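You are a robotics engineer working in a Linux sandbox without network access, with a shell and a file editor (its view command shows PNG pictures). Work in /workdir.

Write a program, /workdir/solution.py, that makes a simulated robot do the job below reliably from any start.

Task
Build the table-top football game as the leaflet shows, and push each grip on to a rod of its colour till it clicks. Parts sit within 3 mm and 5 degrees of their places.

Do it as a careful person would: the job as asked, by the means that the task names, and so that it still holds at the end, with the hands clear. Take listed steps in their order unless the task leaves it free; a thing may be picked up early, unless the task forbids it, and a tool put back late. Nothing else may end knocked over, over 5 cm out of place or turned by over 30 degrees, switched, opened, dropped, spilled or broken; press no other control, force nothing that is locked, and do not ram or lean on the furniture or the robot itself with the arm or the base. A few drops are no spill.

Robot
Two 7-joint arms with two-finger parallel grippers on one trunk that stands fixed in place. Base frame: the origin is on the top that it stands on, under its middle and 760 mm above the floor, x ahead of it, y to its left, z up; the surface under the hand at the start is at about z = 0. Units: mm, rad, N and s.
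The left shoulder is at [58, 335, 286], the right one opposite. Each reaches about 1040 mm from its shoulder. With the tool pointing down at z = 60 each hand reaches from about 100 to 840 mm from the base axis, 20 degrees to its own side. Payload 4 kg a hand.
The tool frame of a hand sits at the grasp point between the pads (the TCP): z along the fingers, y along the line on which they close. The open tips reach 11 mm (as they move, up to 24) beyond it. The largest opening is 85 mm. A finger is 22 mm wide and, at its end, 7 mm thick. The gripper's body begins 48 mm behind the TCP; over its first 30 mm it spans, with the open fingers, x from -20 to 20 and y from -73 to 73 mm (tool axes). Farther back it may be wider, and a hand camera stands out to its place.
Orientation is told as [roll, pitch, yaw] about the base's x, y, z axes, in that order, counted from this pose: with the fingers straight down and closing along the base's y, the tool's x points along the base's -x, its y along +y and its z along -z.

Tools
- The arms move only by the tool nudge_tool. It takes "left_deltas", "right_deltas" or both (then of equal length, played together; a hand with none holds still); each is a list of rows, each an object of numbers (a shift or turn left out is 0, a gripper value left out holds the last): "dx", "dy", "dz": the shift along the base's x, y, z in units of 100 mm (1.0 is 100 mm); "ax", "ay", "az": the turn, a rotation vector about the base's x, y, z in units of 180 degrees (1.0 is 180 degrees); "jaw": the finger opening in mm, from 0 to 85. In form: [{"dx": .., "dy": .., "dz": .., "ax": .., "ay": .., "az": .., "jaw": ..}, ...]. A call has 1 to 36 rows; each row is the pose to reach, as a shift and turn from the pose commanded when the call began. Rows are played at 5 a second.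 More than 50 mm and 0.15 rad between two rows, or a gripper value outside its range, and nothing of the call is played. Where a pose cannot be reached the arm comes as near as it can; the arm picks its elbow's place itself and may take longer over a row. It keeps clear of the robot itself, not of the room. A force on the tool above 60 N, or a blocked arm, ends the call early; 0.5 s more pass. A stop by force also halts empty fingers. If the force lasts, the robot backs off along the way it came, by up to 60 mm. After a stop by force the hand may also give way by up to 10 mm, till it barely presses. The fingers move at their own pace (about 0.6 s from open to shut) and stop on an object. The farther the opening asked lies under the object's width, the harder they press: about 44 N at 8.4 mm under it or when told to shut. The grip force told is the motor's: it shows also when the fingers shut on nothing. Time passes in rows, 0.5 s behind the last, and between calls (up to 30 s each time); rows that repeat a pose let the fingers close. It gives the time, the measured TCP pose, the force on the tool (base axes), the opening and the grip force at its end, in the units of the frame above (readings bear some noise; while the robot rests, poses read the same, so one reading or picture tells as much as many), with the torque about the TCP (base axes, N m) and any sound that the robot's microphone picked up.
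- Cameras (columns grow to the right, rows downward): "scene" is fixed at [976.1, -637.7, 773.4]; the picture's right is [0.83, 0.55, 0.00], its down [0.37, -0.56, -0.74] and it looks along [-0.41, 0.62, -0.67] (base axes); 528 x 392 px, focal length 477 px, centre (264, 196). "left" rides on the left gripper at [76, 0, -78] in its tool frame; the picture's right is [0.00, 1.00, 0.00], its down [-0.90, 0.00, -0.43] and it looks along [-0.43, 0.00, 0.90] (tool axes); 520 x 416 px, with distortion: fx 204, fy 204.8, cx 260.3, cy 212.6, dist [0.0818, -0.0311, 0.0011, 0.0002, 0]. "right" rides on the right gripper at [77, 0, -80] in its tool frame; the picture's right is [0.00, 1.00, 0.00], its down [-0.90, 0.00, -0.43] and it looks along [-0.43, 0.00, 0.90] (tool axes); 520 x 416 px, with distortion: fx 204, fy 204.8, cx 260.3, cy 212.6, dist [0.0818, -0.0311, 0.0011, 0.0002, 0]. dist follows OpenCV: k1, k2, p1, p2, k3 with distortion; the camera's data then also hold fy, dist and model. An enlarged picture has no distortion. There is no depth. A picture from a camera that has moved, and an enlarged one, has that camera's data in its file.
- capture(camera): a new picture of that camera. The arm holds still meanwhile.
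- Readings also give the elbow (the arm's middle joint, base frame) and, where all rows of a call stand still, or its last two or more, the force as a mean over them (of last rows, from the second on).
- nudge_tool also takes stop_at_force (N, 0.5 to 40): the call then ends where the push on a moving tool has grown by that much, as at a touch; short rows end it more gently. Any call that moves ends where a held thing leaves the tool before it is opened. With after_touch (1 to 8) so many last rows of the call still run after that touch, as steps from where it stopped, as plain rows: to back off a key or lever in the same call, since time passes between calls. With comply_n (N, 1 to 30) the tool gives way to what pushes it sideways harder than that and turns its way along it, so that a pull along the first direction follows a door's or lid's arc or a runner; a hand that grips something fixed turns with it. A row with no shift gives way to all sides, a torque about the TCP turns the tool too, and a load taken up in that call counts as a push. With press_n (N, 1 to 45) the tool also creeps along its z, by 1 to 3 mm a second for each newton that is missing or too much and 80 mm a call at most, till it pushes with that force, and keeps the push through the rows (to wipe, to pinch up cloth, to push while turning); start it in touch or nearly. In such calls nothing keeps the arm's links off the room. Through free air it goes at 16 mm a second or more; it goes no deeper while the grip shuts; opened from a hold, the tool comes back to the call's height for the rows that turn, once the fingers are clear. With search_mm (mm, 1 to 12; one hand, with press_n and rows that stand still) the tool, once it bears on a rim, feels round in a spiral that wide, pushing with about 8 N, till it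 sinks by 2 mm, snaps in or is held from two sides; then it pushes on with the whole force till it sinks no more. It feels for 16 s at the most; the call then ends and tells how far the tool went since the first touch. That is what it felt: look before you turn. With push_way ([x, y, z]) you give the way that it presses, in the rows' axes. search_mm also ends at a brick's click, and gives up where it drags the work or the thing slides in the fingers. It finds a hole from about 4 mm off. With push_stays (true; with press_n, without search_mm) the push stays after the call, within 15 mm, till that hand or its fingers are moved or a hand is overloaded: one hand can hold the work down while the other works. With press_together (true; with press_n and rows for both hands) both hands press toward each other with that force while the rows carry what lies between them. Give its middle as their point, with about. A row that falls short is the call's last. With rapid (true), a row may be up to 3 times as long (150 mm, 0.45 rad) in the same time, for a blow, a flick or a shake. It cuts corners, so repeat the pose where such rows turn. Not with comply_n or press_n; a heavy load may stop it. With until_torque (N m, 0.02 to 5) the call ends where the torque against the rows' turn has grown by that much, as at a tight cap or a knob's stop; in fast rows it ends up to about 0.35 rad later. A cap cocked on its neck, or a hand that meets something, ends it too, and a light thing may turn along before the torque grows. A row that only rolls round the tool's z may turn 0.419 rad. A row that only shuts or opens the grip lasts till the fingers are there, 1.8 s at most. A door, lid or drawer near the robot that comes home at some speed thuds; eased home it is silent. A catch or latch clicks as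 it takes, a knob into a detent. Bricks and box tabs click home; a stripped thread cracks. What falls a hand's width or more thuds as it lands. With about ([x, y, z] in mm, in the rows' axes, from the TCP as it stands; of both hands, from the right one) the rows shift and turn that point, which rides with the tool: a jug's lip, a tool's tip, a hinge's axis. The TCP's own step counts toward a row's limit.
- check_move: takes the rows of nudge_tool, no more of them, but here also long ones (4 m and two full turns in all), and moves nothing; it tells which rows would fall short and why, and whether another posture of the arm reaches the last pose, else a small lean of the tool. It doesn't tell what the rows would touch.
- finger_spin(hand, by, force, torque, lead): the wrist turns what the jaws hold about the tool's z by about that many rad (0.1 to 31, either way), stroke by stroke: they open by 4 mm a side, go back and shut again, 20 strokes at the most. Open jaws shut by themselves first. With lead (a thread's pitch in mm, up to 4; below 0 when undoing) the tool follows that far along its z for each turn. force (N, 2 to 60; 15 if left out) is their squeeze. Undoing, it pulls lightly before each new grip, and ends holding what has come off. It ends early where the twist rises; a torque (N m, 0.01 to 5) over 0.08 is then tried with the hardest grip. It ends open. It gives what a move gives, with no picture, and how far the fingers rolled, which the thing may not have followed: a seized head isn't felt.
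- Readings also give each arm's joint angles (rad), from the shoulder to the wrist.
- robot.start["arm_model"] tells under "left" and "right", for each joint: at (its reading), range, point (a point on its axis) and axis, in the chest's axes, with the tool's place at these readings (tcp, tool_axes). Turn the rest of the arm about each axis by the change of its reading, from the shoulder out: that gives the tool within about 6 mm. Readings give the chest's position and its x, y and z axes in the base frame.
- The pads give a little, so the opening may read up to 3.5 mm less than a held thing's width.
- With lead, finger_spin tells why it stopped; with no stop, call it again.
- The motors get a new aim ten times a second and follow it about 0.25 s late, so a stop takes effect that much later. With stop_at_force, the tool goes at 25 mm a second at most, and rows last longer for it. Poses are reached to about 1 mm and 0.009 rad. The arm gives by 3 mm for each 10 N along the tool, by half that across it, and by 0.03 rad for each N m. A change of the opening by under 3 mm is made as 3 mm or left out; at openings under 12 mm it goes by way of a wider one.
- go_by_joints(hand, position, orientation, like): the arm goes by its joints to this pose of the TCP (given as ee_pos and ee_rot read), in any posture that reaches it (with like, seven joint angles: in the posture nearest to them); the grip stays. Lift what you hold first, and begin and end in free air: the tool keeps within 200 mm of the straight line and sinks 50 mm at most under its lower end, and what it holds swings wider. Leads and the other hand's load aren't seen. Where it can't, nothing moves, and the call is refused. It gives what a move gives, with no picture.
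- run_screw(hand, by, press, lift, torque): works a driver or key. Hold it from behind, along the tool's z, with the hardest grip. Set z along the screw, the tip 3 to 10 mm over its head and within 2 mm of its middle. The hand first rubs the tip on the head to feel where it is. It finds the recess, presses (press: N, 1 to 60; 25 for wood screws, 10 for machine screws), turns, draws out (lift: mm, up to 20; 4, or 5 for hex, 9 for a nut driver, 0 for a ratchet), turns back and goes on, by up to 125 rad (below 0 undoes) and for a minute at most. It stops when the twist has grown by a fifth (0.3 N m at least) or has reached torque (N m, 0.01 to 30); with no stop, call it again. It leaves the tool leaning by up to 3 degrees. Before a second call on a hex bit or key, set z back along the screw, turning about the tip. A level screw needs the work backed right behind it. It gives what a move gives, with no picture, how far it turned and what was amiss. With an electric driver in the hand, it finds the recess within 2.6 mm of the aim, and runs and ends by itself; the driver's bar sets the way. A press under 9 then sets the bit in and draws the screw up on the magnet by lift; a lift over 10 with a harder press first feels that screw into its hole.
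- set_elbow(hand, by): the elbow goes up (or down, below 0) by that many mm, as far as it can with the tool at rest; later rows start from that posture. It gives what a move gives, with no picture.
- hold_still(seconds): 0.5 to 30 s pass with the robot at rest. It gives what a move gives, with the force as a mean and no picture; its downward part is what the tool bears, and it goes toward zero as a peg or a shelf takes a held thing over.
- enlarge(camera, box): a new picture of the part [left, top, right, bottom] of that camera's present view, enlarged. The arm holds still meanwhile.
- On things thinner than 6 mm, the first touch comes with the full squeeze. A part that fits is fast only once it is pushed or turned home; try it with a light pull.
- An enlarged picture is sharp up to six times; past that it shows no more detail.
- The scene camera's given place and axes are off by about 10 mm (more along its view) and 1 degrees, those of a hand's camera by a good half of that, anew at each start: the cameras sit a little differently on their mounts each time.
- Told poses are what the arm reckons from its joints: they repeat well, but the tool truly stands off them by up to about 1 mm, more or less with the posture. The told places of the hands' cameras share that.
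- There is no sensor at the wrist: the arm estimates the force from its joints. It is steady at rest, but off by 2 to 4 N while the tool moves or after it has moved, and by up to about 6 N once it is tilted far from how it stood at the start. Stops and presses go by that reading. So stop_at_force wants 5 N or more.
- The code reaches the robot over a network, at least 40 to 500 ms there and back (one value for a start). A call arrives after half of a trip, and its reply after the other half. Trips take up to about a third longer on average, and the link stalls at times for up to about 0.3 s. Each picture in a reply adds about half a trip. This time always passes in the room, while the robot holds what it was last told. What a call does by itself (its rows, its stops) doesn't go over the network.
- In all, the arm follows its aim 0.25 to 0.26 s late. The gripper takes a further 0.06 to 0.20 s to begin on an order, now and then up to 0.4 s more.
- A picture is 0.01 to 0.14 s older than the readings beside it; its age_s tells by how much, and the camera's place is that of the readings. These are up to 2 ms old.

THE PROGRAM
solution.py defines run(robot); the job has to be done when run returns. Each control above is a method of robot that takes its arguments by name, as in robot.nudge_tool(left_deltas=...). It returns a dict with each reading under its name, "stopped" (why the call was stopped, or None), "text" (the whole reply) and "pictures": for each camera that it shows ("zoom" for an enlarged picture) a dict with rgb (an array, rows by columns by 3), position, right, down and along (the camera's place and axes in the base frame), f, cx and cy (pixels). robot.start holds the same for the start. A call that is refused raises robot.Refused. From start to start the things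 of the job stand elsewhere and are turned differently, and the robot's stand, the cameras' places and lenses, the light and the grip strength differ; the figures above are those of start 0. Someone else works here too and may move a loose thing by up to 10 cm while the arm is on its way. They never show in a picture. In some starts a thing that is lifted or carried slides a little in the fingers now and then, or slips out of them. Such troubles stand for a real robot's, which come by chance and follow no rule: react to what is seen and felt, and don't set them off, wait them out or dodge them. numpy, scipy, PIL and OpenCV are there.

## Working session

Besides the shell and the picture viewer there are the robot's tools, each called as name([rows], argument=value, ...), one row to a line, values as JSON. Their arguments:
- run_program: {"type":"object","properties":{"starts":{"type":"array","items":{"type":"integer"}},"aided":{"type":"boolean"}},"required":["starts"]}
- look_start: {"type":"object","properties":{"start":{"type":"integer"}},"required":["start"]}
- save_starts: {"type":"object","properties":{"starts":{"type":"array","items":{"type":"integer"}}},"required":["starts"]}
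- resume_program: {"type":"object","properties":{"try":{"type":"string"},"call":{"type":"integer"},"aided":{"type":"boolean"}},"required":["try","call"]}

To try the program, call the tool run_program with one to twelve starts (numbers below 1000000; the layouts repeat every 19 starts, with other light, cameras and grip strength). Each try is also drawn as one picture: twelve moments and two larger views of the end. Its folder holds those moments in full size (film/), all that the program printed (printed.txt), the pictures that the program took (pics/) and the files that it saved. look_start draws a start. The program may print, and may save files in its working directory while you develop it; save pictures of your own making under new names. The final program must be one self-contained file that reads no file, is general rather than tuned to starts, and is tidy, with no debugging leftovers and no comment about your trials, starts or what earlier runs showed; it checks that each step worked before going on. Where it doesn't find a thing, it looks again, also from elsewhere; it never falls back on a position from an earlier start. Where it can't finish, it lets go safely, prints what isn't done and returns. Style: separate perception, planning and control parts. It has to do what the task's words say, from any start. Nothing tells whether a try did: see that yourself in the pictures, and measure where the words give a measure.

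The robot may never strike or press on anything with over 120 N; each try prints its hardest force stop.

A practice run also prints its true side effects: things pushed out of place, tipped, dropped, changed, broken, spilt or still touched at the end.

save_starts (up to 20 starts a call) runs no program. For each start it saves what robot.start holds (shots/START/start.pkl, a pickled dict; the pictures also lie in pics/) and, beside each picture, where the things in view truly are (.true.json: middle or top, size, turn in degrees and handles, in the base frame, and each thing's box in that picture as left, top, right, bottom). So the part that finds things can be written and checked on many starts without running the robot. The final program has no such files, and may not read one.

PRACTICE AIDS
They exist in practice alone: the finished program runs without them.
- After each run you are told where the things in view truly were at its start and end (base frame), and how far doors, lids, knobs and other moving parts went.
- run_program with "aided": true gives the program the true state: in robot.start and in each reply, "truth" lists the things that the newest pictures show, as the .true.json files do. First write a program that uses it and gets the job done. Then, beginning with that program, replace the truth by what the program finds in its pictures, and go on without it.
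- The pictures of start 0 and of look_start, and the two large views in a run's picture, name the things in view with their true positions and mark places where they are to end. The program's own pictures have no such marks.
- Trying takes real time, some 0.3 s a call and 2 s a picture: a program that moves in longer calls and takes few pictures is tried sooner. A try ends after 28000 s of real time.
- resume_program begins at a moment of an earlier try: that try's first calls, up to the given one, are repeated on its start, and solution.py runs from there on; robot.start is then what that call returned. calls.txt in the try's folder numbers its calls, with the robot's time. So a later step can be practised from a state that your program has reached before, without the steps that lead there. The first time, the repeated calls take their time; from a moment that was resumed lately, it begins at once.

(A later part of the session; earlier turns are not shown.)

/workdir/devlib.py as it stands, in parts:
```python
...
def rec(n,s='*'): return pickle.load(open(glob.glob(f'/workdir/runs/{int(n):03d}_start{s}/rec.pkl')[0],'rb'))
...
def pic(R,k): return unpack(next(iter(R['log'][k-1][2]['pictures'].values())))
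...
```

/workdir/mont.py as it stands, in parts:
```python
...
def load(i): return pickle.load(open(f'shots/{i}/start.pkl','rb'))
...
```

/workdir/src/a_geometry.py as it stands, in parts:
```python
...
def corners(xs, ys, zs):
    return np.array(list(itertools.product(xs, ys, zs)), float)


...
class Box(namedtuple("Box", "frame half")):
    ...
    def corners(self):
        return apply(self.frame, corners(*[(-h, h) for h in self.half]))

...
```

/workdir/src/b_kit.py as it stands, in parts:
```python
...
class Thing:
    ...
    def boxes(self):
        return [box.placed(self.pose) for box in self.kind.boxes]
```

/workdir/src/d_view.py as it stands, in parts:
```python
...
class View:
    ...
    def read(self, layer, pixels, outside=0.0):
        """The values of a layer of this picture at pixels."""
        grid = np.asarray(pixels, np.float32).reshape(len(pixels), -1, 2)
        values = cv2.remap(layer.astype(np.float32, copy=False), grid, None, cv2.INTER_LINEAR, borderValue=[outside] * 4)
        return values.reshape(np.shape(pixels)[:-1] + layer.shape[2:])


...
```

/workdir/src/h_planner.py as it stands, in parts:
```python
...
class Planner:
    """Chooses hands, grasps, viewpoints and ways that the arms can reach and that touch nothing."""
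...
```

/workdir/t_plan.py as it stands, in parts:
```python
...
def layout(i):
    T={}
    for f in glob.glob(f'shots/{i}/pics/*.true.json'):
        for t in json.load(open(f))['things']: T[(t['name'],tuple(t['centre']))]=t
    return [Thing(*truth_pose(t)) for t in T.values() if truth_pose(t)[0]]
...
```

```bash
cd /workdir && cat src/f_arm.py src/g_grasps.py src/h_planner.py src/i_control.py
```

```text
# ======================================================================================
# Planning
# ======================================================================================

class Arm:
    """The kinematics of one arm. All methods take many postures or poses at once."""

    MARGINS = np.array([0.2, 0.2, 0.2, 0.1, 0.25, 0.12, 0.2])  # kept to the joints' ends
    LEAST_BEND = {3: 0.45, 5: 0.25}  # elbow and wrist are not stretched further than this
    LENGTH = 790.0  # from the shoulder to the wrist, at the most
    SWIVELS = (-0.3, 0.3, -0.9, 0.9)  # readings of the third joint, the best first

    def __init__(self, model, start):
        chest = pose(np.array(start["chest axes"]).T, start["chest position"])
        self.known = np.array(model["at"])
        self.low, self.high = np.array(model["range"]).T + [self.MARGINS, -self.MARGINS]
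        for joint, bend in self.LEAST_BEND.items():
            self.low[joint] = bend
        self.points = apply(chest, model["point"])
        self.axes = unit(np.array(model["axis"]) @ chest[:3, :3].T)
        self.tool = chest @ pose(np.array(model["tool_axes"]).T, model["tcp"])
        self.wrist = apply(inverse(self.tool), self.points[5])
        self.shoulder = self.points[1]

    def forward(self, postures):
        """The joints' points and axes, and the tool's pose."""
        rotation, offset = np.tile(np.eye(3), (len(postures), 1, 1)), 0.0
        points, axes = [], []
        for point, axis, angles in zip(self.points, self.axes, (postures - self.known).T):
            points.append(rotation @ point + offset)
            axes.append(rotation @ axis)
            rotation = rotation @ Rotation.from_rotvec(np.outer(angles, axis)).as_matrix()
            offset = points[-1] - rotation @ point
        frames = np.tile(np.eye(4), (len(postures), 1, 1))
        frames[:, :3, :3], frames[:, :3, 3] = rotation, offset
        return np.stack(points, 1), np.stack(axes, 1), frames @ self.tool

    def solve(self, tools, swivels):
        """Postures with the elbow up that reach the poses, and which of them are fit for use."""
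        wrists = tools[:, :3, :3] @ self.wrist + tools[:, :3, 3]
        postures = np.tile([0, 0.6, 0, 1.4, 0, 0, 0.0], (len(tools), 1))
        postures[:, 2] = swivels
        points, axes, _ = self.forward(postures)
        postures[:, 0] = self._angle(points[:, 5] - self.shoulder, wrists - self.shoulder, axes[:, 0])
        for _ in range(10):
            points, axes, _ = self.forward(postures)
            miss = wrists - points[:, 5]
            rates = np.cross(axes, points[:, 5:6] - points)[:, [0, 1, 3]]
            normal = rates @ rates.transpose(0, 2, 1) + 50 * np.eye(3)
            step = np.linalg.solve(normal, rates @ miss[..., None])[..., 0]
            postures[:, [0, 1, 3]] += step / np.maximum(1, np.abs(step).max(1, keepdims=True) / 0.5)
        last_axis = tools[:, :3, :3] @ (self.tool[:3, :3].T @ self.axes[6])
        axes = self.forward(postures)[1]
        hinge = unit(np.cross(axes[:, 6], last_axis))
        postures[:, 4] = self._angle(axes[:, 5], hinge, axes[:, 4])
        postures[:, 5] = self._angle(axes[:, 6], last_axis, hinge)
        postures[:, 6] = self._angle(self.forward(postures)[2][:, :3, 0], tools[:, :3, 0], last_axis)
        return postures, (np.linalg.norm(miss, axis=1) < 1) & (self.slack(postures) > 0)

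    def slack(self, postures):
        """How far the nearest joint is from the end of its working range."""
        return np.minimum(postures - self.low, self.high - postures).min(-1)

    def spheres(self, postures):
        """Centres and radii of spheres that cover the links up to the gripper."""
        points = self.forward(postures)[0]
        links = [(0, 1, 3, 50), (1, 3, 9, 50), (3, 5, 8, 44), (5, 6, 5, 40)]
        centres = np.concatenate([np.linspace(points[:, a], points[:, b], count, axis=1) for a, b, count, _ in links], 1)
        return centres, np.concatenate([np.full(count, radius) for _, _, count, radius in links])

    @staticmethod
    def _angle(start, end, axis):
        """The turn about an axis that takes one direction to another."""
        start, end = (v - axis * (v * axis).sum(1, keepdims=True) for v in (start, end))
        return np.arctan2((np.cross(start, end) * axis).sum(1), (start * end).sum(1))


# ---- Grasps and seats ------------------------------------------------------------------

Grasp = namedtuple("Grasp", "tool width opening cost")  # the tool's pose in the thing's axes
LEANS = (0, -12, 12, -24, 24, -35, 35, -45, -55)  # about the fingers' closing line; above 0 lowers the camera


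def pinches(spot, facing, lowest, width, spare, cost=0.0, leans=LEANS):
    """Grasps from above about a spot, with the camera facing that way and no fingertip below lowest."""
    grasps = []
    for lean in leans:
        sine, cosine = np.sin(np.radians(lean)), np.cos(np.radians(lean))
        inset = (spot[2] - lowest - FINGER_HALF * abs(sine)) / cosine
        aside = np.sign(lean) * np.clip(6 - inset, 0, 6)  # a shallow hold is at the tip's lower corner
        tool = shift(*spot) @ turn(Z, facing + 180) @ turn(Y, -lean) @ TOOL_DOWN @ shift(-aside, 0, inset - tip_reach(width))
        grasps += [Grasp(tool, width, width + gap, cost + 0.05 * (spare[0] - gap)) for gap in spare]
    return grasps


def goal_grasps():
    """By the sides behind the ribs, or else from front to back across the roof."""
    grasps = []
    for facing in (0, 180):
        for lean in LEANS[:7]:
            sides = (pinches((x, 0, 11), facing, -4, 55, (16, 10), leans=[lean]) for x in np.arange(9, 24.0))
            ribs = Box.spanning((-17, 3.5), (-40, 40), (-21, 22))
            grasps += next((pair for pair in sides if ribs.distance(apply(pair[0].tool, hand_spheres(57)[0])).min() > 0), [])
        grasps += pinches((0, 0, 17), facing + 90, 3.5, 33.8, (16, 10), cost=0.8)
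    return grasps


def strip_grasps(kind):
    """Across the width, so near an end that the camera sees its hole."""
    reach = 60 if kind is RAIL else 0
    return [grasp for end, facing in ((1, 0), (-1, 180)) for grasp in pinches((end * reach, 0, 0), facing, -4, 16, (14, 9, 6))]


def rod_grasps(kind):
    """By the chest of a man near the middle."""
    men = [x for x in kind.men if abs(x) < 30]
    return [grasp for x in men for facing in (0, 180) for grasp in pinches((x, 0, 6), facing, -9, 12, (14,), abs(x - 5) / 100)]


def grip_grasps():
    """Across the grip, with the camera on the side of its hole."""
    return pinches((4, 0, 0), 180, -6, 16, (16, 10, 6))


def tail_grasps():
    """On the short end of a rod that lies in the case, with the camera away from the case."""
    grasps = [grasp for x in (3, -1) for grasp in pinches((ROD_TAIL + x, 0, 0), 180, -12, 6, (20,), cost=(3 - x) / 10)]
    return [grasp._replace(tool=turn(X, roll) @ grasp.tool) for grasp in grasps for roll in ROLLS]


ROLLS = (0, -12, 12, -24, 24, -36, 36, -48, 48)  # about a rod
GRASPS = {GOAL: goal_grasps(), **{kind: strip_grasps(kind) for kind in STRIPS},
          **{kind: rod_grasps(kind) for kind in RODS}, **{kind: grip_grasps() for kind in GRIPS}}

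Seat = namedtuple("Seat", "kind pose depth")  # in the case's axes; depth is how far the part goes down into it
SEATS = (
    Seat(GOAL, turn(Z, 180) @ shift(152.95, 0, FLOOR_Z + 20.5), WALL_Z - FLOOR_Z),
    Seat(GOAL, shift(152.95, 0, FLOOR_Z + 20.5), WALL_Z - FLOOR_Z),
    Seat(RED_DEFENCE, shift(-90, 0, ROD_Z) @ turn(Z, -90), 8),
    Seat(RED_ATTACK, shift(30, 0, ROD_Z) @ turn(Z, -90), 8),
    Seat(BLUE_ATTACK, shift(-30, 0, ROD_Z) @ turn(Z, 90), 8),
    Seat(BLUE_DEFENCE, shift(90, 0, ROD_Z) @ turn(Z, 90), 8),
    Seat(RAIL, shift(0, -PIN_Y, WALL_Z + 6), PIN_Z - WALL_Z),
    Seat(RAIL, shift(0, PIN_Y, WALL_Z + 6), PIN_Z - WALL_Z),
    Seat(BLUE_BAR, shift(PIN_X, 0, WALL_Z + 18) @ turn(Z, 90), PIN_Z - WALL_Z - 12),
    Seat(RED_BAR, shift(-PIN_X, 0, WALL_Z + 18) @ turn(Z, 90), PIN_Z - WALL_Z - 12),
)
GRIP_ON_ROD = shift(ROD_TIP + GRIP_HALF - GRIP_DEPTH)


def equal_poses(kind, where):
    """The poses in which a thing of this kind looks and fits the same."""
    if kind in STRIPS:
        return [where, where @ turn(Z, 180)]
    return [where @ turn(X, roll) for roll in ROLLS] if kind in GRIPS else [where]


# ---- The planner -----------------------------------------------------------------------

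Station = namedtuple("Station", "tool posture")
Load = namedtuple("Load", "thing held")  # a thing in the fingers, and its pose in the tool's axes
Carry = namedtuple("Carry", "side thing grasp seat cost")
STAND_OFF = shift(z=-95)  # from a grasp to the place from which the hand looks at it


def hover_height(kind):
    """How far above its seat a part is brought before it is set down."""
    return 60 if kind is GOAL else 70 if kind in RODS else 45


class Planner:
    """Chooses hands, grasps, viewpoints and ways that the arms can reach and that touch nothing."""

    def __init__(self, start):
        self.arms = {side: Arm(start["arm_model"][side], start) for side in SIDES}
        self.stands = [Thing(STAND, shift(*arm.points[0, :2])) for arm in self.arms.values()]
        self.stands += [Thing(STAND, shift(z=z)) for z in (0, 350, 700)]
        self.things = []
        self.ceiling = 0.0  # while the table is not known, the hands stay above this height

    def reach(self, side, groups):
        """For groups of tool poses: a posture for each pose, and a cost that is infinite out of reach."""
        groups = np.asarray(groups)
        arm, (count, size) = self.arms[side], groups.shape[:2]
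        costs, postures = np.full(count, np.inf), np.zeros((count, size, 7))
        wrists = groups[..., :3, :3] @ arm.wrist + groups[..., :3, 3]
        near = (np.linalg.norm(wrists - arm.shoulder, axis=-1) < arm.LENGTH).all(1)
        for rank, swivel in enumerate(arm.SWIVELS if near.any() else ()):
            found, usable = (value.reshape(near.sum(), size, -1) for value in arm.solve(groups[near].reshape(-1, 4, 4), swivel))
            cost = 0.15 * rank + 3 * np.maximum(0.25 - arm.slack(found).min(1), 0)
            cost[~usable.all((1, 2)) | (np.ptp(found, axis=1).max(1) > 1.5)] = np.inf
            better = cost < costs[near]
            rows = np.flatnonzero(near)[better]
            costs[rows], postures[rows] = cost[better], found[better]
        lean = np.degrees(np.arccos(np.clip(-groups[:, 0, 2, 2], -1, 1)))
        return postures, costs + lean / 60 + (lean / 35) ** 2

    def station(self, side, tool):
        postures, costs = self.reach(side, [[tool]])
        if not np.isfinite(costs[0]):
            raise Trouble(f"the {side} hand cannot reach {tool[:3, 3].round()}")
        return Station(tool, postures[0, 0])

    def gaps(self, side, tools, postures, opening, ignore=(), load=None, other=None):
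        """For each pose, the least room that is left round the arm, the hand and its load."""
        tools, (centres, radii) = np.asarray(tools), hand_spheres(opening)
        things = [thing for thing in self.things if thing not in ignore and (load is None or thing is not load.thing)]
        if load is not None:
            points = apply(load.held, np.vstack([box.edge_points(8) for box in load.thing.kind.boxes]))
            centres, radii = np.vstack([points, centres]), np.r_[np.zeros(len(points)), radii]
        hand, (links, link_radii) = spread(tools, centres), self.arms[side].spheres(postures)
        room = np.minimum(room_left(hand, radii, things + self.stands), room_left(links, link_radii + 15, things))
        room = np.minimum(room, (hand[..., 2] - radii).min(1) - self.ceiling - 1.2)
        if other is not None:
            theirs, their_radii = self.arms[opposite(side)].spheres(other.posture[None])
            bulk = np.vstack([HAND_BULK, (0, 0, -20, 42)])
            theirs, their_radii = np.vstack([theirs[0], apply(other.tool, bulk[:, :3])]), np.r_[their_radii, bulk[:, 3]]
            some = (radii > 0) | (np.arange(len(radii)) % 10 == 0)
            own, own_radii = np.concatenate([links, hand[:, some]], 1), np.r_[link_radii, radii[some]]
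            between_arms = np.linalg.norm(own[:, :, None] - theirs, axis=-1) - own_radii[:, None] - their_radii
            room = np.minimum(room, between_arms.min((1, 2)) - 8)
        return room

    def route(self, side, start, goal, opening, load=None, other=None):
        """Tool poses along a low, clear way between two stations; None if there is none."""
        arm, ends = self.arms[side], np.array([start.tool[:3, 3], goal.tool[:3, 3]])
        first = arm.solve(start.tool[None], start.posture[2])[0][0]
        for height, slant in itertools.product((0, 130, 170, 220, 280, 340, 400, 460), (0.0, 0.3)):
            shares = np.array([0, slant, 1 - slant, 1])
            marks = ends[0] + shares[:, None] * (ends[1] - ends[0])
            marks[1:3, 2] = np.maximum(marks[1:3, 2], height)
            effort = np.maximum(np.linalg.norm(np.diff(marks, axis=0), axis=1) / 14, np.diff(shares) * np.abs(goal.posture - first).max() / 0.06)
            steps = np.concatenate([leg + np.arange(n) / n for leg, n in enumerate(np.ceil(effort).astype(int)) if n] + [[3]])
            blend = first + np.interp(steps, range(4), shares)[:, None] * (goal.posture - first)
            tools = arm.forward(blend)[2]
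            tools[:, :3, 3] = np.column_stack([np.interp(steps, range(4), column) for column in marks.T])
            tools[0], tools[-1] = start.tool, goal.tool
            postures = arm.solve(tools, blend[:, 2])[0]
            misses = np.linalg.norm(arm.forward(postures)[2][:, :3, 3] - tools[:, :3, 3], axis=1)
            slack = arm.slack(postures)
            if misses.max() > 3 or slack.min() < min(slack[0], 0) - 0.08 or np.abs(np.diff(postures, axis=0)).max(initial=0) > 0.4:
                continue
            room = self.gaps(side, tools, postures, opening, load=load, other=other)
            gone = [np.linalg.norm(tools[:, :3, 3] - end, axis=1) for end in ends]
            if np.all(room >= np.minimum(22, np.minimum(room[0] + 0.3 * gone[0], room[-1] + 0.3 * gone[1])) - 3):
                return list(tools)
        return None

    def viewpoint(self, side, target, height, posture, unlike=()):
        """A station from which the hand's camera sees a point from as nearly above as may be.

        With other tool poses in unlike, it is one that sees the point quite otherwise than they do."""
        places = [(0, 0, 0)] + list(itertools.product((0.3, 0.55, 0.8, 1.1), range(0, 360, 45), (0.0, 0.5, 1.0)))
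        cameras = np.array([shift(*target) @ turn(Z, way) @ shift(-aside * height, 0, height)
                            @ turn(Y, 180 - facing * np.degrees(np.arctan(aside))) for aside, way, facing in places])
        tools = (cameras[:, None] @ [turn(Z, spin) @ inverse(CAMERA_MOUNT) for spin in range(0, 360, 30)]).reshape(-1, 4, 4)

        def sights(poses):
            return spread(np.linalg.inv(poses @ CAMERA_MOUNT), np.array([target]))[:, 0]

        across, down = (sights(tools)[:, :2] / sights(tools)[:, 2:]).T
        tools = tools[(np.abs(across) < 0.6) & (down > -0.5) & (down < 0.1)]
        postures, costs = self.reach(side, tools[:, None])
        costs = 0.4 * costs + np.linalg.norm(tools[:, :2, 3] - target[:2], axis=1) / 150 + 0.3 * np.abs(postures[:, 0] - posture).max(1)
        if len(unlike):
            turned = np.linalg.norm(tools[:, None, :3, :3] - np.array(unlike)[:, :3, :3], axis=(2, 3))
            shifted = np.linalg.norm(sights(tools)[:, None] - sights(np.array(unlike)), axis=2)
            costs -= (2 * turned + np.minimum(shifted, 250) / 70).min(1)
        else:
            costs += np.linalg.norm(sights(tools)[:, :2], axis=1) / 150
        for index in cheapest(costs):
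            if self.gaps(side, tools[index][None], postures[index], FULLY_OPEN)[0] > 25:
                return Station(tools[index], postures[index, 0])
        raise Trouble(f"the {side} hand has no view of {np.round(target)}")

    def is_clear(self, side, tools, postures, opening, ignore=(), other=None):
        """Whether the hand can go straight from the first of the poses to each of the others."""
        shares = (0.06, 0.15, 0.3, 0.6, 1.0)
        path = [tools[0]] + [between(tools[0], tool, share) for tool in tools[1:] for share in shares]
        bends = [postures[0]] + [postures[0] + (posture - postures[0]) * share for posture in postures[1:] for share in shares]
        return self.gaps(side, path, np.array(bends), opening, ignore, other=other).min() > 0

    def carries(self, thing, seats, sides=SIDES, grasps=None):
        """Ways to take a thing and bring it to one of some poses, the easiest first."""
        grasps, rise = grasps or GRASPS[thing.kind], (0, 0, hover_height(thing.kind))
        options = []
        for side in sides:
            poses = np.array([[[tool, tool @ STAND_OFF, moved(tool, rise)] for tool in (where @ grasp.tool for grasp in grasps)]
                              for where in [thing.pose] + list(seats)])
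            postures, costs = self.reach(side, poses.reshape(-1, 3, 4, 4))
            postures, costs = postures.reshape(*poses.shape[:3], 7), costs.reshape(poses.shape[:2])
            costs = 0.6 * costs[0] + costs[1:] + [grasp.cost for grasp in grasps]
            costs += 0.15 * np.abs(postures[1:, :, 0] - postures[0, :, 0]).max(-1)
            options += [(costs[s, g], side, g, s, poses[[0, s + 1], g], postures[[0, s + 1], g]) for s, g in np.argwhere(np.isfinite(costs))]
        can_take = {}
        for cost, side, g, s, tools, postures in sorted(options, key=lambda option: option[0]):
            grasp = grasps[g]
            if (side, g) not in can_take:
                can_take[side, g] = self.is_clear(side, tools[0], postures[0], grasp.opening, [thing])
            if can_take[side, g] and self.is_clear(side, tools[1], postures[1], grasp.width + RELEASE, [thing]):
                yield Carry(side, thing, grasp, seats[s], cost)

    def braces(self, side, rod, other):
        """Grasps (cost, grasp) by which a hand can hold a rod's short end while the other hand is at a station."""
        grasps = tail_grasps()
        tools = np.array([[rod.pose @ grasp.tool, rod.pose @ grasp.tool @ STAND_OFF] for grasp in grasps])
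        postures, costs = self.reach(side, tools)
        costs += [grasp.cost for grasp in grasps]
        for index in cheapest(costs):
            if self.is_clear(side, tools[index], postures[index], grasps[index].opening, [rod], other):
                yield costs[index], grasps[index]

    def rest(self, side):
        """Where an idle hand waits."""
        way = 70 if side == "left" else -70
        return self.station(side, shift(*self.arms[side].shoulder[:2], 380) @ turn(Z, way) @ shift(380) @ turn(Z, 180 - 1.3 * way) @ TOOL_DOWN)


RELEASE = 8.0  # how far the fingers open to let a thing go


def opposite(side):
    return SIDES[1 - SIDES.index(side)]


def cheapest(costs):
    return np.argsort(costs)[:np.isfinite(costs).sum()]


def spread(poses, points):
    """The same points in each of many poses."""
    return points @ poses[:, :3, :3].transpose(0, 2, 1) + poses[:, None, :3, 3]


def room_left(centres, radii, things):
    """For each row of spheres, how far the nearest one stays outside the margins of the things."""
    room, radii = np.full(centres.shape[:2], 60.0), np.broadcast_to(radii, centres.shape[:2])
    for thing in things:
        near = thing.kind.hull.placed(thing.pose).distance(centres) - radii < 40
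        for box in thing.boxes() if near.any() else ():
            room[near] = np.minimum(room[near], box.distance(centres[near]) - radii[near] - thing.kind.margin)
    return room.min(1)


# ======================================================================================
# Control
# ======================================================================================

class Link:
    """The line to the robot, with its latest readings."""

    def __init__(self, robot):
        self.robot, self.readings = robot, robot.start

    def call(self, name, **arguments):
        try:
            reply = getattr(self.robot, name)(**arguments)
        except self.robot.Refused as refusal:
            raise Trouble(f"the robot refused {name}: {refusal}") from refusal
        self.readings = {**self.readings, **reply}
        return reply


class Hand:
    """One arm with its fingers and its camera."""

    FAST, SLOW = (42.0, 7.0), (12.0, 3.0)  # mm and degrees for each row

    def __init__(self, link, side):
        self.link, self.side = link, side
        self.lens = {key: link.readings["pictures"][side][key] for key in ("f", "cx", "cy")}
        self.frame = np.array(link.readings["pictures"][side]["rgb"].shape[1::-1])
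        self.tool = self.sensed()  # the best knowledge of the tool's pose
        self.correction = None  # from the camera's told pose to its true one, once that is measured
        self.load = None

    def read(self, name):
        return np.array(self.link.readings[f"{self.side}_{name}"], float)

    def sensed(self):
        return pose(Rotation.from_euler("xyz", self.read("ee_rot")).as_matrix(), self.read("ee_pos")) @ TOOL_DOWN

    def station(self):
        return Station(self.tool, self.read("joint angles"))

    def opening(self):
        return int(np.clip(self.read("width").round(), 0, FULLY_OPEN))

    def play(self, poses, jaw=None, **options):
        """Plays poses as rows, and gives the last reply."""
        for first in range(0, len(poses), 24):
            rows = []
            for where in poses[first:first + 24]:
                spin = Rotation.from_matrix(where[:3, :3] @ self.tool[:3, :3].T).as_rotvec() / np.pi
                rows.append(dict(zip(("dx", "dy", "dz", "ax", "ay", "az"), map(float, np.r_[(where - self.tool)[:3, 3] / 100, spin]))))
                rows[-1].update({} if jaw is None else {"jaw": float(jaw)})
            reply = self.link.call("nudge_tool", **{self.side + "_deltas": rows}, **options)
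            distance, angle = apart(self.sensed(), where)
            arrived = not reply["stopped"] and distance < 3 and angle < 1.2
            self.tool = where if arrived else self.sensed()
            if reply["stopped"] or distance > 25:
                break
        return reply

    def follow(self, path, pace=FAST, jaw=None):
        """Goes along a path, starting and ending gently."""
        path = [self.tool] + list(path)
        marks = np.r_[0, np.cumsum([max(np.divide(apart(a, b), pace)) + 1e-6 for a, b in zip(path, path[1:])])]
        count = int(marks[-1]) + 3
        steps = np.minimum(np.minimum(np.arange(1, count + 1), np.arange(count, 0, -1)) * 0.35, 1)
        shares = np.interp(np.cumsum(steps) / steps.sum() * marks[-1], marks, range(len(path)))
        legs = np.minimum(shares.astype(int), len(path) - 2)
        reply = self.play([between(path[leg], path[leg + 1], share - leg) for leg, share in zip(legs, shares)], jaw)
        distance, angle = apart(self.tool, path[-1])
        if reply["stopped"] or distance > 6 or angle > 3:
            raise Trouble(f"the {self.side} hand did not get to {path[-1][:3, 3].round()}: {reply['stopped'] or 'out of reach'}")

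    def feel_to(self, goal, force=9.0, step=5.0, **options):
        """Goes straight to a pose, but stops at a touch; tells whether it got there."""
        count = int(max(np.divide(apart(self.tool, goal), (step, 2.0)))) + 1
        reply = self.play([between(self.tool, goal, (row + 1) / count) for row in range(count)], stop_at_force=force, **options)
        return not reply["stopped"] and apart(self.tool, goal)[0] < 3

    def set_fingers(self, opening):
        self.play([self.tool], jaw=np.clip(opening, 0, FULLY_OPEN))

    def go_by_joints(self, station):
        angles = Rotation.from_matrix((station.tool @ TOOL_DOWN)[:3, :3]).as_euler("xyz")
        self.link.call("go_by_joints", hand=self.side, position=station.tool[:3, 3].tolist(),
                       orientation=angles.tolist(), like=station.posture.tolist())
        self.tool = self.sensed()

    def look(self, points=None, margin=12.0):
        """A view that is enlarged just so far that it holds the points; without points, the widest view."""
        correction = np.eye(4) if self.correction is None else self.correction
        low, high = np.zeros(2), self.frame
        if points is not None:
            local = apply(inverse(self.tool @ CAMERA_MOUNT @ correction), points)
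            scale = self.lens["f"] / np.maximum(local[:, 2:], 20)
            pixels = local[:, :2] * scale + (self.lens["cx"], self.lens["cy"])
            low, high = np.clip([(pixels - margin * scale).min(0), (pixels + margin * scale).max(0)], 0, self.frame)
        half = self.frame * np.clip(((high - low) / self.frame).max(), 1 / 6, 1) / 2
        middle = np.clip((low + high) / 2, half, self.frame - half)
        reply = self.link.call("enlarge", camera=self.side, box=[int(round(edge)) for edge in np.r_[middle - half, middle + half]])
        view = View(reply["pictures"]["zoom"], correction)
        self.tool = view.told @ inverse(CAMERA_MOUNT)
        view.hidden = view.cover([apply(self.tool, solid) for solid in hand_solids(self.opening())], 4 if self.correction is None else 0.5)
        return view
```

```bash
cd /workdir && cat dev_rec.py dev_survey.py devlib.py devtruth.py t_plan.py t_find.py; ls start0/pics shots/0 shots/0/pics 2>/dev/null
```

```text
# ---- development only: recording ----
import pickle as _pickle, traceback as _tb
np.set_printoptions(precision=2, suppress=True, linewidth=220)
class Recorder:
    def __init__(s, robot):
        s._r = robot; s.start = robot.start; s.Refused = robot.Refused; s.log = []; s.meta = {}; s.truth = {}; s.note(robot.start)
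    def note(s, reply):
        s.newest = reply.get('truth') or getattr(s, 'newest', [])
    def __getattr__(s, name):
        def call(**kw):
            try: reply = getattr(s._r, name)(**kw)
            except s.Refused as e:
                s.log.append((name, kw, str(e))); print('   REFUSED', name, e); raise
            slim = dict(reply)
            if slim.get('pictures'):
                slim['pictures'] = {k: {**p, 'rgb': cv2.imencode('.png', np.ascontiguousarray(p['rgb']))[1].tobytes()} for k, p in slim['pictures'].items()}
            s.log.append((name, kw, slim)); s.note(reply)
            extra = [l for l in reply['text'].split('\n') if l.strip() and not l.startswith(('time', 'left_', 'right_', 'chest', 'truth', 'Pic', 'pic', 'left joints allow', 'right joints allow'))]
            if reply['stopped'] or (extra and name not in ('enlarge', 'capture')): print('   [%d %s]' % (len(s.log), name), reply['stopped'], '|', ' / '.join(extra)[:300])
            return reply
        return call
    def save(s):
        if getattr(s._r, 'replay', False) is not True: _pickle.dump(dict(start=s.start, log=s.log, meta=s.meta), open('rec.pkl', 'wb'))
def run(robot):
    R = Recorder(robot)
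    try: explore(R)
    except Exception: _tb.print_exc(); print(_tb.format_exc())
    R.save()
def explore(R):
    link = Link(R); P = Planner(R.start); H = {s: Hand(link, s) for s in SIDES}
    def travel(h, st):
        path = P.route(h.side, h.station(), st, h.opening(), None, H[opposite(h.side)].station())
        if path is None: print('no route'); h.go_by_joints(st)
        else: h.follow(path)
        d = h.read('joint angles') - st.posture
        if np.abs(d).max() > 1.5: print('   posture off', h.side, d, h.read('joint angles'))
    def look(h, tag, pts=None, m=12):
        v = h.look(pts, m); R.meta[len(R.log)] = dict(tag=tag, side=h.side, opening=h.opening(), correction=h.correction); return v
    for h in H.values(): h.follow([moved(h.tool, (0, 0, max(0, 370 - h.tool[2, 3])))])
    P.ceiling = 275
    for h in H.values(): travel(h, P.rest(h.side))
    scene = View(link.call('capture', camera='scene')['pictures']['scene']); R.meta[len(R.log)] = dict(tag='scene')
    case = spot_case(scene)
    truth = {}
    def gather():
        for t in R.newest: truth[t['name'], tuple(t['centre'])] = t
    gather()
    for h in H.values():
        views, fits, tools = [], [], []
        while len(views) < 4:
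            st = P.viewpoint(h.side, case[:3, 3], 450, h.station().posture, tools); tools.append(st.tool)
            travel(h, st); v = look(h, 'calib', apply(case, CASE.points), 20); gather()
            w = spot_case(v); f = fit(v, CASE, w, anywhere(w), case_cover(w), (8, 4, 2, 1, 0.8))
            if f.support < 0.9 or f.seen < 0.6: print(h.side, st.tool[:3, 3], 'slant %.0f' % np.degrees(np.arccos(-v.told[2, 2])), f.pose[:3, 3], 'support %.2f seen %.2f' % (f.support, f.seen))
            views.append(v); fits.append(f); case = shift(*f.pose[:2, 3]) @ turn(Z, heading(f.pose[:3, 0]))
        h.correction, case, e = solve_mount(views, fits)
        print(h.side, 'mount', to_vector(h.correction) * [1, 1, 1, 1e3, 1e3, 1e3], 'case', case[:3, 3], '%.2f e %.1f' % (heading(case[:3, 0]), e))
        R.meta[h.side + '_case'] = case
        out = turn(Z, heading(case[:3, 3]))
        for off in ([(-200, 60), (-130, 330), (110, 330)] if h.side == 'left' else [(120, 0), (100, -290), (-150, -290)]):
            target = case[:3, 3] + apply(out, (*off, 0))
            travel(h, P.viewpoint(h.side, target, 450, h.station().posture)); look(h, 'survey', target[None], 230); gather()
        if h.side == 'left': travel(h, P.rest(h.side))
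    R.meta['truth'] = list(truth.values())
import glob,pickle,time,json,sys
for f in sorted(glob.glob('/workdir/src/[a-z]_*.py')): exec(compile(open(f).read(),f,'exec'))
exec(open('/workdir/devtruth.py').read())
np.set_printoptions(precision=2,suppress=True,linewidth=220)
def rec(n,s='*'): return pickle.load(open(glob.glob(f'/workdir/runs/{int(n):03d}_start{s}/rec.pkl')[0],'rb'))
def unpack(p): return {**p,'rgb':cv2.imdecode(np.frombuffer(p['rgb'],np.uint8),1)}
def pic(R,k): return unpack(next(iter(R['log'][k-1][2]['pictures'].values())))
def view_of(R,k,corr=None):
    m=R['meta'].get(k,{}); c=corr if corr is not None else m.get('correction'); v=View(pic(R,k),np.eye(4) if c is None else c)
    if 'side' in m: v.tool=v.told@inverse(CAMERA_MOUNT); v.hidden=v.cover([apply(v.tool,s) for s in hand_solids(m['opening'])],0.5)
    return v
def canvas(R,k,s=1): return cv2.resize(pic(R,k)['rgb'][:,:,::-1],None,fx=s,fy=s,interpolation=cv2.INTER_CUBIC)
def dots(im,v,pts,col,s=1,r=0):
    for p in v.project(pts)[0]:
        if np.abs(p).max()<5000: cv2.circle(im,tuple(int(round(x)) for x in (p+0.5)*s-0.5),r,col,-1)
def sheet(ims,cols,name='a'):
    h=max(i.shape[0] for i in ims); w=max(i.shape[1] for i in ims)
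    ims=[cv2.copyMakeBorder(i,0,h-i.shape[0],0,w-i.shape[1],0) for i in ims]
    while len(ims)%cols: ims.append(np.zeros_like(ims[0]))
    cv2.imwrite(f'/workdir/v/{name}.png',np.vstack([np.hstack(ims[i:i+cols]) for i in range(0,len(ims),cols)]))
def truth_pose(t):
    """(kind, pose) in my frames from a truth entry (upright things only)"""
    n=t['name']; c=np.array(t['centre'],float); yaw=t['yaw']
    if 'case' in n: return CASE,shift(c[0],c[1],0)@turn(Z,yaw)
    if 'leaflet' in n: return LEAFLET,shift(c[0],c[1],0)@turn(Z,yaw-90)@shift(96.5)
    if 'holder' in n: return HOLDER,shift(c[0],c[1],0)@turn(Z,yaw-90)
    for k in RODS:
        if k.name==n: return k,shift(*c)@turn(Z,yaw-90)@shift(-8,0,8)
    for k in GRIPS:
        if k.name==n: return k,shift(*c)@turn(Z,yaw-90)
    for k in STRIPS+(GOAL,):
        if k.name==n: return k,shift(*c)@turn(Z,yaw)
    return None,None
import glob,pickle,time,json,sys
for f in sorted(glob.glob('src/[a-h]*.py')): exec(open(f).read())
exec(open('devtruth.py').read())
np.set_printoptions(precision=2,suppress=True,linewidth=200)
def layout(i):
    T={}
    for f in glob.glob(f'shots/{i}/pics/*.true.json'):
        for t in json.load(open(f))['things']: T[(t['name'],tuple(t['centre']))]=t
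    return [Thing(*truth_pose(t)) for t in T.values() if truth_pose(t)[0]]
def lean(T): return int(round(np.degrees(np.arccos(np.clip(-T[2,2],-1,1)))))
if __name__=='__main__':
  for i in map(int,sys.argv[1:]):
    S=pickle.load(open(f'shots/{i}/start.pkl','rb')); P=Planner(S); P.things=layout(i)
    case=[t for t in P.things if t.kind is CASE][0]; done=[]; out=[]; t0=time.time()
    print(i,len(P.things),[k.name for k in (LEAFLET,HOLDER) if not any(t.kind is k for t in P.things)],end=' ')
    for seat in SEATS:
        W=case.pose@seat.pose
        opts=[c for t in P.things if t.kind is seat.kind and t not in done for c in itertools.islice(P.carries(t,equal_poses(t.kind,W)),1)]
        if not opts:
            out.append(seat.kind.name+' NONE'); ts=[t for t in P.things if t.kind is seat.kind and t not in done]
            if ts: ts[0].pose=W; done.append(ts[0])
            continue
        c=min(opts,key=lambda c:c.cost); a=c.thing.pose@c.grasp.tool; b=c.seat@c.grasp.tool; up=(0,0,hover_height(seat.kind))
        r=P.route(c.side,P.station(c.side,moved(a,up)),P.station(c.side,moved(b,up)),c.grasp.width,Load(c.thing,inverse(c.grasp.tool)),P.rest(opposite(c.side)))
        out.append(f'{c.side[0]}{lean(a)}/{lean(b)}w{c.grasp.width:.0f}+{c.grasp.opening-c.grasp.width:.0f}h{max(x[2,3] for x in r) if r else -1:.0f}')
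        c.thing.pose=c.seat; done.append(c.thing)
    for rod in [t for k in RODS for t in P.things if t.kind is k]:
        kind=RED_GRIP if rod.kind.colour=='red' else BLUE_GRIP; best=None
        for t in [t for t in P.things if t.kind is kind and t not in done]:
          for side in SIDES:
            for c in itertools.islice(P.carries(t,equal_poses(kind,rod.pose@GRIP_ON_ROD),[side]),12):
                st=P.station(c.side,c.seat@c.grasp.tool); b=next(P.braces(opposite(c.side),rod,st),None)
                if b:
                    if best is None or c.cost+b[0]<best[0]: best=(c.cost+b[0],c,b[1])
                    break
        if best is None: out.append('grip NONE'); continue
        _,c,b=best; out.append(f'{c.side[0]}{lean(c.thing.pose@c.grasp.tool)}/{lean(c.seat@c.grasp.tool)}b{lean(rod.pose@b.tool)}'); c.thing.pose=c.seat; done.append(c.thing)
    print(' '.join(out),'%.0fs'%(time.time()-t0),flush=True)
exec(open('devlib.py').read())
def err(kind,p,T):
    c=[t for t in T if t.kind is kind]
    if not c: return 'no truth'
    t=min(c,key=lambda t:np.linalg.norm(t.pose[:3,3]-p[:3,3])); d=inverse(t.pose)@p; a=heading(d[:3,0])
    if kind in STRIPS: a=(a+90)%180-90
    return '(%.1f %.1f %.1f|%.1f)'%(*d[:3,3],a)
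for a in sys.argv[1:]:
    n,s=a.split(':'); R=rec(n,s); T=[Thing(*truth_pose(t)) for t in R['meta']['truth']]
    corr={m['side']:m['correction'] for k,m in R['meta'].items() if isinstance(k,int) and m.get('correction') is not None}
    V=[view_of(R,k,corr[m['side']]) for k,m in R['meta'].items() if isinstance(k,int) and m['tag'] in('survey','calib')]
    case=Thing(CASE,R['meta']['right_case']); t=time.time(); L=find_leaflet(V,case); print(a,'leaflet',L is not None and err(LEAFLET,L,T),'%.1fs'%(time.time()-t))
    known=[case,Thing(LEAFLET,L)]; plan=Plan(V,known); rods=[]
    for kind in RODS+(GOAL,)+STRIPS+GRIPS:
        if kind is GOAL: plan=Plan(V,known+rods+[Thing(HOLDER,shift(*np.mean([r.pose[:2,3] for r in rods],0))@turn(Z,heading(rods[0].pose[:3,0])))])
        t=time.time(); F=find(plan,kind); print('  ',kind.name,' '.join('%s %.2f %.2f'%(err(kind,f.pose,T),f.support,f.seen) for f in F),'%.1fs'%(time.time()-t))
        if kind in RODS: rods+=[Thing(kind,f.pose) for f in F[:1]]
shots/0:
pics
start.pkl

shots/0/pics:
000_left.json
000_left.png
000_left.true.json
000_right.json
000_right.png
000_right.true.json
000_scene.json
000_scene.png
000_scene.true.json

start0/pics:
000_left.json
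000_left.png
000_right.json
000_right.png
000_scene.json
000_scene.png
```

View /workdir/start0/pics/000_scene.png

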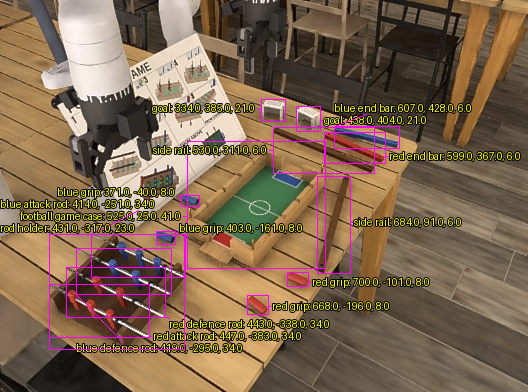

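```bash
cd /workdir && ls -la v | head -50; (python3 t_plan.py 0 1 2 3 4 5 6 7 8 9 > /tmp/p1.txt 2>&1 &) ; python3 t_plan.py 10 11 12 13 14 15 16 17 18 > /tmp/p2.txt 2>&1; sleep 15; cat /tmp/p1.txt /tmp/p2.txt
```

```text
total 22224
drwxr-xr-x 2 agent agent    4096 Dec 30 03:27 .
drwxr-xr-x 9 agent agent    4096 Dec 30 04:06 ..
-rw-r--r-- 1 agent agent  960530 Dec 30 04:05 a.png
-rw-r--r-- 1 agent agent 2622637 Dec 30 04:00 b.png
-rw-r--r-- 1 agent agent 3041806 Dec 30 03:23 m_left0.png
-rw-r--r-- 1 agent agent 2996158 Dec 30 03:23 m_left1.png
-rw-r--r-- 1 agent agent 3106297 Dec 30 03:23 m_right0.png
-rw-r--r-- 1 agent agent 2963375 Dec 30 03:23 m_right1.png
-rw-r--r-- 1 agent agent 3498653 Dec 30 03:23 m_scene0.png
-rw-r--r-- 1 agent agent 3539415 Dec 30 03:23 m_scene1.png
0 16 ['leaflet'] l0/0w55+16h170 l0/0w55+16h130 r0/0w12+14h134 r0/0w12+14h170 r0/0w12+14h170 r0/0w12+14h170 l0/0w16+14h130 l12/12w16+14h170 l0/0w16+14h137 l0/0w16+14h137 r0/0b12 r0/12b0 r0/0b17 l0/0b0 21s
1 16 ['leaflet'] l0/0w55+16h170 r12/12w55+16h130 r0/0w12+14h134 r0/0w12+14h170 r0/0w12+14h170 r0/0w12+14h170 l0/0w16+14h130 l0/0w16+14h130 l0/0w16+14h137 l0/0w16+14h137 r0/0b12 r0/0b0 r0/0b12 l0/0b0 25s
2 16 ['leaflet'] l0/0w55+16h170 l0/0w55+16h130 r0/0w12+14h134 r0/0w12+14h170 r0/0w12+14h170 r0/0w12+14h170 l0/0w16+14h130 l12/12w16+14h170 l0/0w16+14h137 l0/0w16+14h137 r0/0b12 r12/12b0 r0/0b17 r12/12b0 24s
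3 16 ['leaflet'] l0/0w55+16h170 l0/0w55+16h130 r0/0w12+14h134 r0/0w12+14h170 r0/0w12+14h170 r0/0w12+14h170 r0/0w16+14h130 l12/12w16+14h170 l0/0w16+14h137 l0/0w16+14h137 r0/0b12 grip NONE grip NONE grip NONE 7s
4 16 ['rod holder'] goal NONE l24/24w34+16h130 r0/0w12+14h-1 r0/0w12+14h-1 r12/12w12+14h-1 r0/0w12+14h-1 side rail NONE side rail NONE l45/45w16+14h142 l45/45w16+14h170 r0/0b17 r0/0b12 grip NONE grip NONE 15s
5 16 ['leaflet'] l12/12w55+16h170 l0/0w55+16h170 r0/0w12+14h134 r0/0w12+14h134 r0/0w12+14h134 r0/0w12+14h134 l0/0w16+14h130 l0/0w16+14h130 l0/0w16+14h137 l12/12w16+14h140 grip NONE grip NONE r0/0b12 grip NONE 35s
6 16 ['leaflet'] l12/12w55+16h170 l0/0w55+16h130 r0/0w12+14h170 r0/0w12+14h170 r0/0w12+14h170 r0/0w12+14h170 l0/0w16+14h130 r35/35w16+14h170 l0/0w16+14h137 l12/12w16+14h140 r12/12b12 r12/17b0 r0/0b38 r0/0b12 22s
7 16 ['rod holder'] l12/12w55+16h170 l0/0w55+16h130 r0/0w12+14h134 r0/0w12+14h170 r0/0w12+14h170 r12/12w12+14h170 l12/12w16+14h170 l0/0w16+9h130 l0/0w16+14h137 l12/12w16+14h140 r12/12b12 grip NONE grip NONE l0/0b12 23s
10 16 ['rod holder'] l0/0w55+16h170 l0/0w55+16h130 r0/0w12+14h134 r0/0w12+14h170 r0/0w12+14h170 r0/0w12+14h170 l0/0w16+14h130 l0/0w16+14h130 l0/0w16+14h137 l0/0w16+14h137 r0/0b12 r0/12b0 r0/0b17 l0/0b0 21s
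11 16 ['rod holder'] l12/12w55+16h170 l0/0w55+16h130 r0/0w12+14h134 r0/0w12+14h170 r0/0w12+14h170 r0/0w12+14h170 l0/0w16+14h130 l24/24w16+14h170 l0/0w16+14h137 l12/12w16+14h140 r12/12b12 grip NONE r0/0b38 l0/0b12 13s
12 16 ['leaflet'] r0/0w55+16h130 r24/24w55+16h130 r0/0w12+14h134 r0/0w12+14h170 r0/0w12+14h170 r0/0w12+14h170 r0/0w16+14h130 r0/0w16+14h130 l35/35w16+14h143 r24/24w16+14h170 r0/0b12 r0/0b17 l0/0b12 l12/12b0 21s
13 16 ['leaflet'] l0/0w55+16h170 r0/0w55+16h130 r0/0w12+14h400 r12/12w12+14h170 r12/12w12+14h170 r12/12w12+14h-1 r0/0w16+14h130 r0/0w16+14h130 r35/35w16+14h143 r12/12w16+14h140 r0/12b12 grip NONE l55/67b12 grip NONE 7s
14 16 ['rod holder'] r0/0w55+16h170 l0/0w55+16h130 r0/0w12+14h134 r0/0w12+14h170 r0/0w12+14h170 r0/0w12+14h170 l0/0w16+14h130 l0/0w16+14h130 l0/0w16+14h137 l12/12w16+14h140 r0/0b12 grip NONE r0/0b17 l0/0b0 6s
15 16 ['rod holder'] goal NONE l24/24w34+16h130 r0/0w12+14h-1 r0/0w12+14h-1 r0/0w12+14h-1 r0/0w12+14h-1 r12/12w16+6h-1 side rail NONE l45/45w16+14h142 l45/45w16+14h170 r0/0b17 r0/0b12 l12/12b12 l12/12b0 21s
16 16 ['rod holder'] l12/12w55+16h170 l0/0w55+16h130 r0/0w12+14h134 r0/0w12+14h170 r0/0w12+14h170 r12/12w12+14h170 l12/12w16+14h220 l0/0w16+14h130 l0/0w16+14h137 red end bar NONE r12/12b12 grip NONE grip NONE l0/0b12 37s
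17 16 ['rod holder'] l0/0w55+16h170 l0/0w55+16h130 r0/0w12+14h134 r0/0w12+14h170 r0/0w12+14h170 r0/0w12+14h170 l0/0w16+14h130 l0/0w16+14h130 l0/0w16+14h137 l0/0w16+14h137 r0/0b12 grip NONE r0/0b17 l0/0b0 23s
18 16 ['rod holder'] l0/0w55+16h170 l0/0w55+16h130 r0/0w12+14h134 r0/0w12+14h170 r0/0w12+14h170 r0/0w12+14h170 l0/0w16+14h130 l0/0w16+14h130 l0/0w16+14h137 l0/0w16+14h137 r0/0b12 r12/12b0 r0/0b17 l0/0b0 23s
```

```bash
cd /workdir && cat /tmp/p1.txt | tail -2; cat > t_map.py <<'E'
exec(open('t_plan.py').read().split("if __name__")[0])
ims=[]
for i in range(19):
    im=np.full((330,400,3),255,np.uint8); f=lambda p:(np.c_[200-p[:,1]/4,280-p[:,0]/4]).round().astype(np.int32)
    L=layout(i); S=pickle.load(open(f'shots/{i}/start.pkl','rb')); P=Planner(S)
    for t in L+P.stands:
        col={'red':(0,0,255),'blue':(255,0,0),'green':(0,160,0),'brown':(20,60,120),'white':(120,120,120)}[t.kind.colour]
        for b in t.boxes(): cv2.polylines(im,[cv2.convexHull(f(b.corners()))],True,col,1)
    cv2.putText(im,f'{i} n={len(L)}',(5,15),0,0.5,(0,0,0)); cv2.rectangle(im,(0,0),(399,329),(0,0,0)); ims.append(im)
ims.append(ims[0]*0)
cv2.imwrite('v/a.png',np.vstack([np.hstack(ims[i:i+5]) for i in range(0,20,5)]))
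E
python3 t_map.py; python3 - <<'E'
exec(open('/workdir/devlib.py').read())
R=rec(10,4)
for k,m in R['meta'].items():
    if isinstance(k,int): p=pic(R,k); print(k,m['tag'],p['rgb'].shape,p['f'],R['log'][k-1][1])
print(R['log'][3][2]['text'])
print(R['start'].keys())
E
```

```text
8 16 ['leaflet'] l0/0w55+16h170 l0/0w55+16h130 r0/0w12+14h134 r0/0w12+14h170 r0/0w12+14h170 r0/0w12+14h170 l0/0w16+14h130 l0/0w16+14h130 l0/0w16+14h137 l0/0w16+14h137 r12/12b12 r12/12b0 r0/0b17 l0/0b0 21s
9 16 ['leaflet'] l0/0w55+16h170 r12/12w55+16h130 r0/0w12+14h134 r0/0w12+14h170 r0/0w12+14h170 r0/0w12+14h170 l0/0w16+14h130 l0/0w16+14h130 l0/0w16+14h137 l0/0w16+14h137 r0/0b12 r12/12b0 r0/0b12 grip NONE 15s
7 scene (392, 528, 3) 358.5 {'camera': 'scene'}
10 calib (417, 520, 3) 459.1 {'camera': 'left', 'box': [141, 115, 377, 304]}
12 calib (417, 520, 3) 423.0 {'camera': 'left', 'box': [246, 40, 505, 248]}
14 calib (417, 520, 3) 658.8 {'camera': 'left', 'box': [183, 148, 346, 278]}
16 calib (417, 520, 3) 458.0 {'camera': 'left', 'box': [143, 115, 380, 304]}
18 survey (417, 520, 3) 420.2 {'camera': 'left', 'box': [132, 109, 390, 316]}
20 survey (417, 520, 3) 420.2 {'camera': 'left', 'box': [132, 109, 390, 316]}
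22 survey (417, 520, 3) 436.5 {'camera': 'left', 'box': [137, 113, 385, 312]}
26 calib (417, 520, 3) 473.7 {'camera': 'right', 'box': [149, 122, 377, 305]}
28 calib (417, 520, 3) 524.6 {'camera': 'right', 'box': [31, 130, 237, 295]}
30 calib (417, 520, 3) 440.4 {'camera': 'right', 'box': [171, 132, 418, 330]}
32 calib (417, 520, 3) 434.0 {'camera': 'right', 'box': [209, 112, 460, 313]}
34 survey (417, 520, 3) 418.2 {'camera': 'right', 'box': [133, 104, 393, 312]}
36 survey (417, 520, 3) 436.5 {'camera': 'right', 'box': [138, 109, 387, 308]}
38 survey (417, 520, 3) 436.5 {'camera': 'right', 'box': [138, 109, 387, 308]}
time: 9.2
left_ee_pos: [193.1, 691.4, 379.7]
left_ee_rot: [0.0, -0.002, 2.772]
left_ft_force: [-1.2, -1.0, -1.3]
left_torque: [0.16, -0.25, -0.23]
left_width: 85.2
left_gripper_force: 0.0
left_joint angles: [-0.429, 0.229, 1.026, 1.463, -0.194, 1.559, 1.817]
left_elbow: [148.0, 380.0, 694.0]
right_ee_pos: [443.8, -556.5, 369.8]
right_ee_rot: [-0.002, -0.001, -0.002]
right_ft_force: [-0.9, -0.4, 0.4]
right_torque: [0.25, -0.14, -0.09]
right_width: 85.2
right_gripper_force: 0.0
right_joint angles: [-0.099, 0.346, 0.661, 1.293, -0.209, 1.569, -2.412]
right_elbow: [205.0, -351.0, 680.1]
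left joints allow a turn about the tool's z of: [1.222, -5.585]
chest position: [-0.0, 0.1, 285.7]
chest axes: [[1.0, 0.0, 0.0], [0.0, 1.0, 0.0], [0.0, 0.0, 1.0]]
dict_keys(['stopped', 'text', 'time', 'left_ee_pos', 'left_ee_rot', 'left_ft_force', 'left_torque', 'left_width', 'left_gripper_force', 'left_joint angles', 'left_elbow', 'right_ee_pos', 'right_ee_rot', 'right_ft_force', 'right_torque', 'right_width', 'right_gripper_force', 'right_joint angles', 'right_elbow', 'chest position', 'chest axes', 'truth', 'pictures', 'arm_model'])
```

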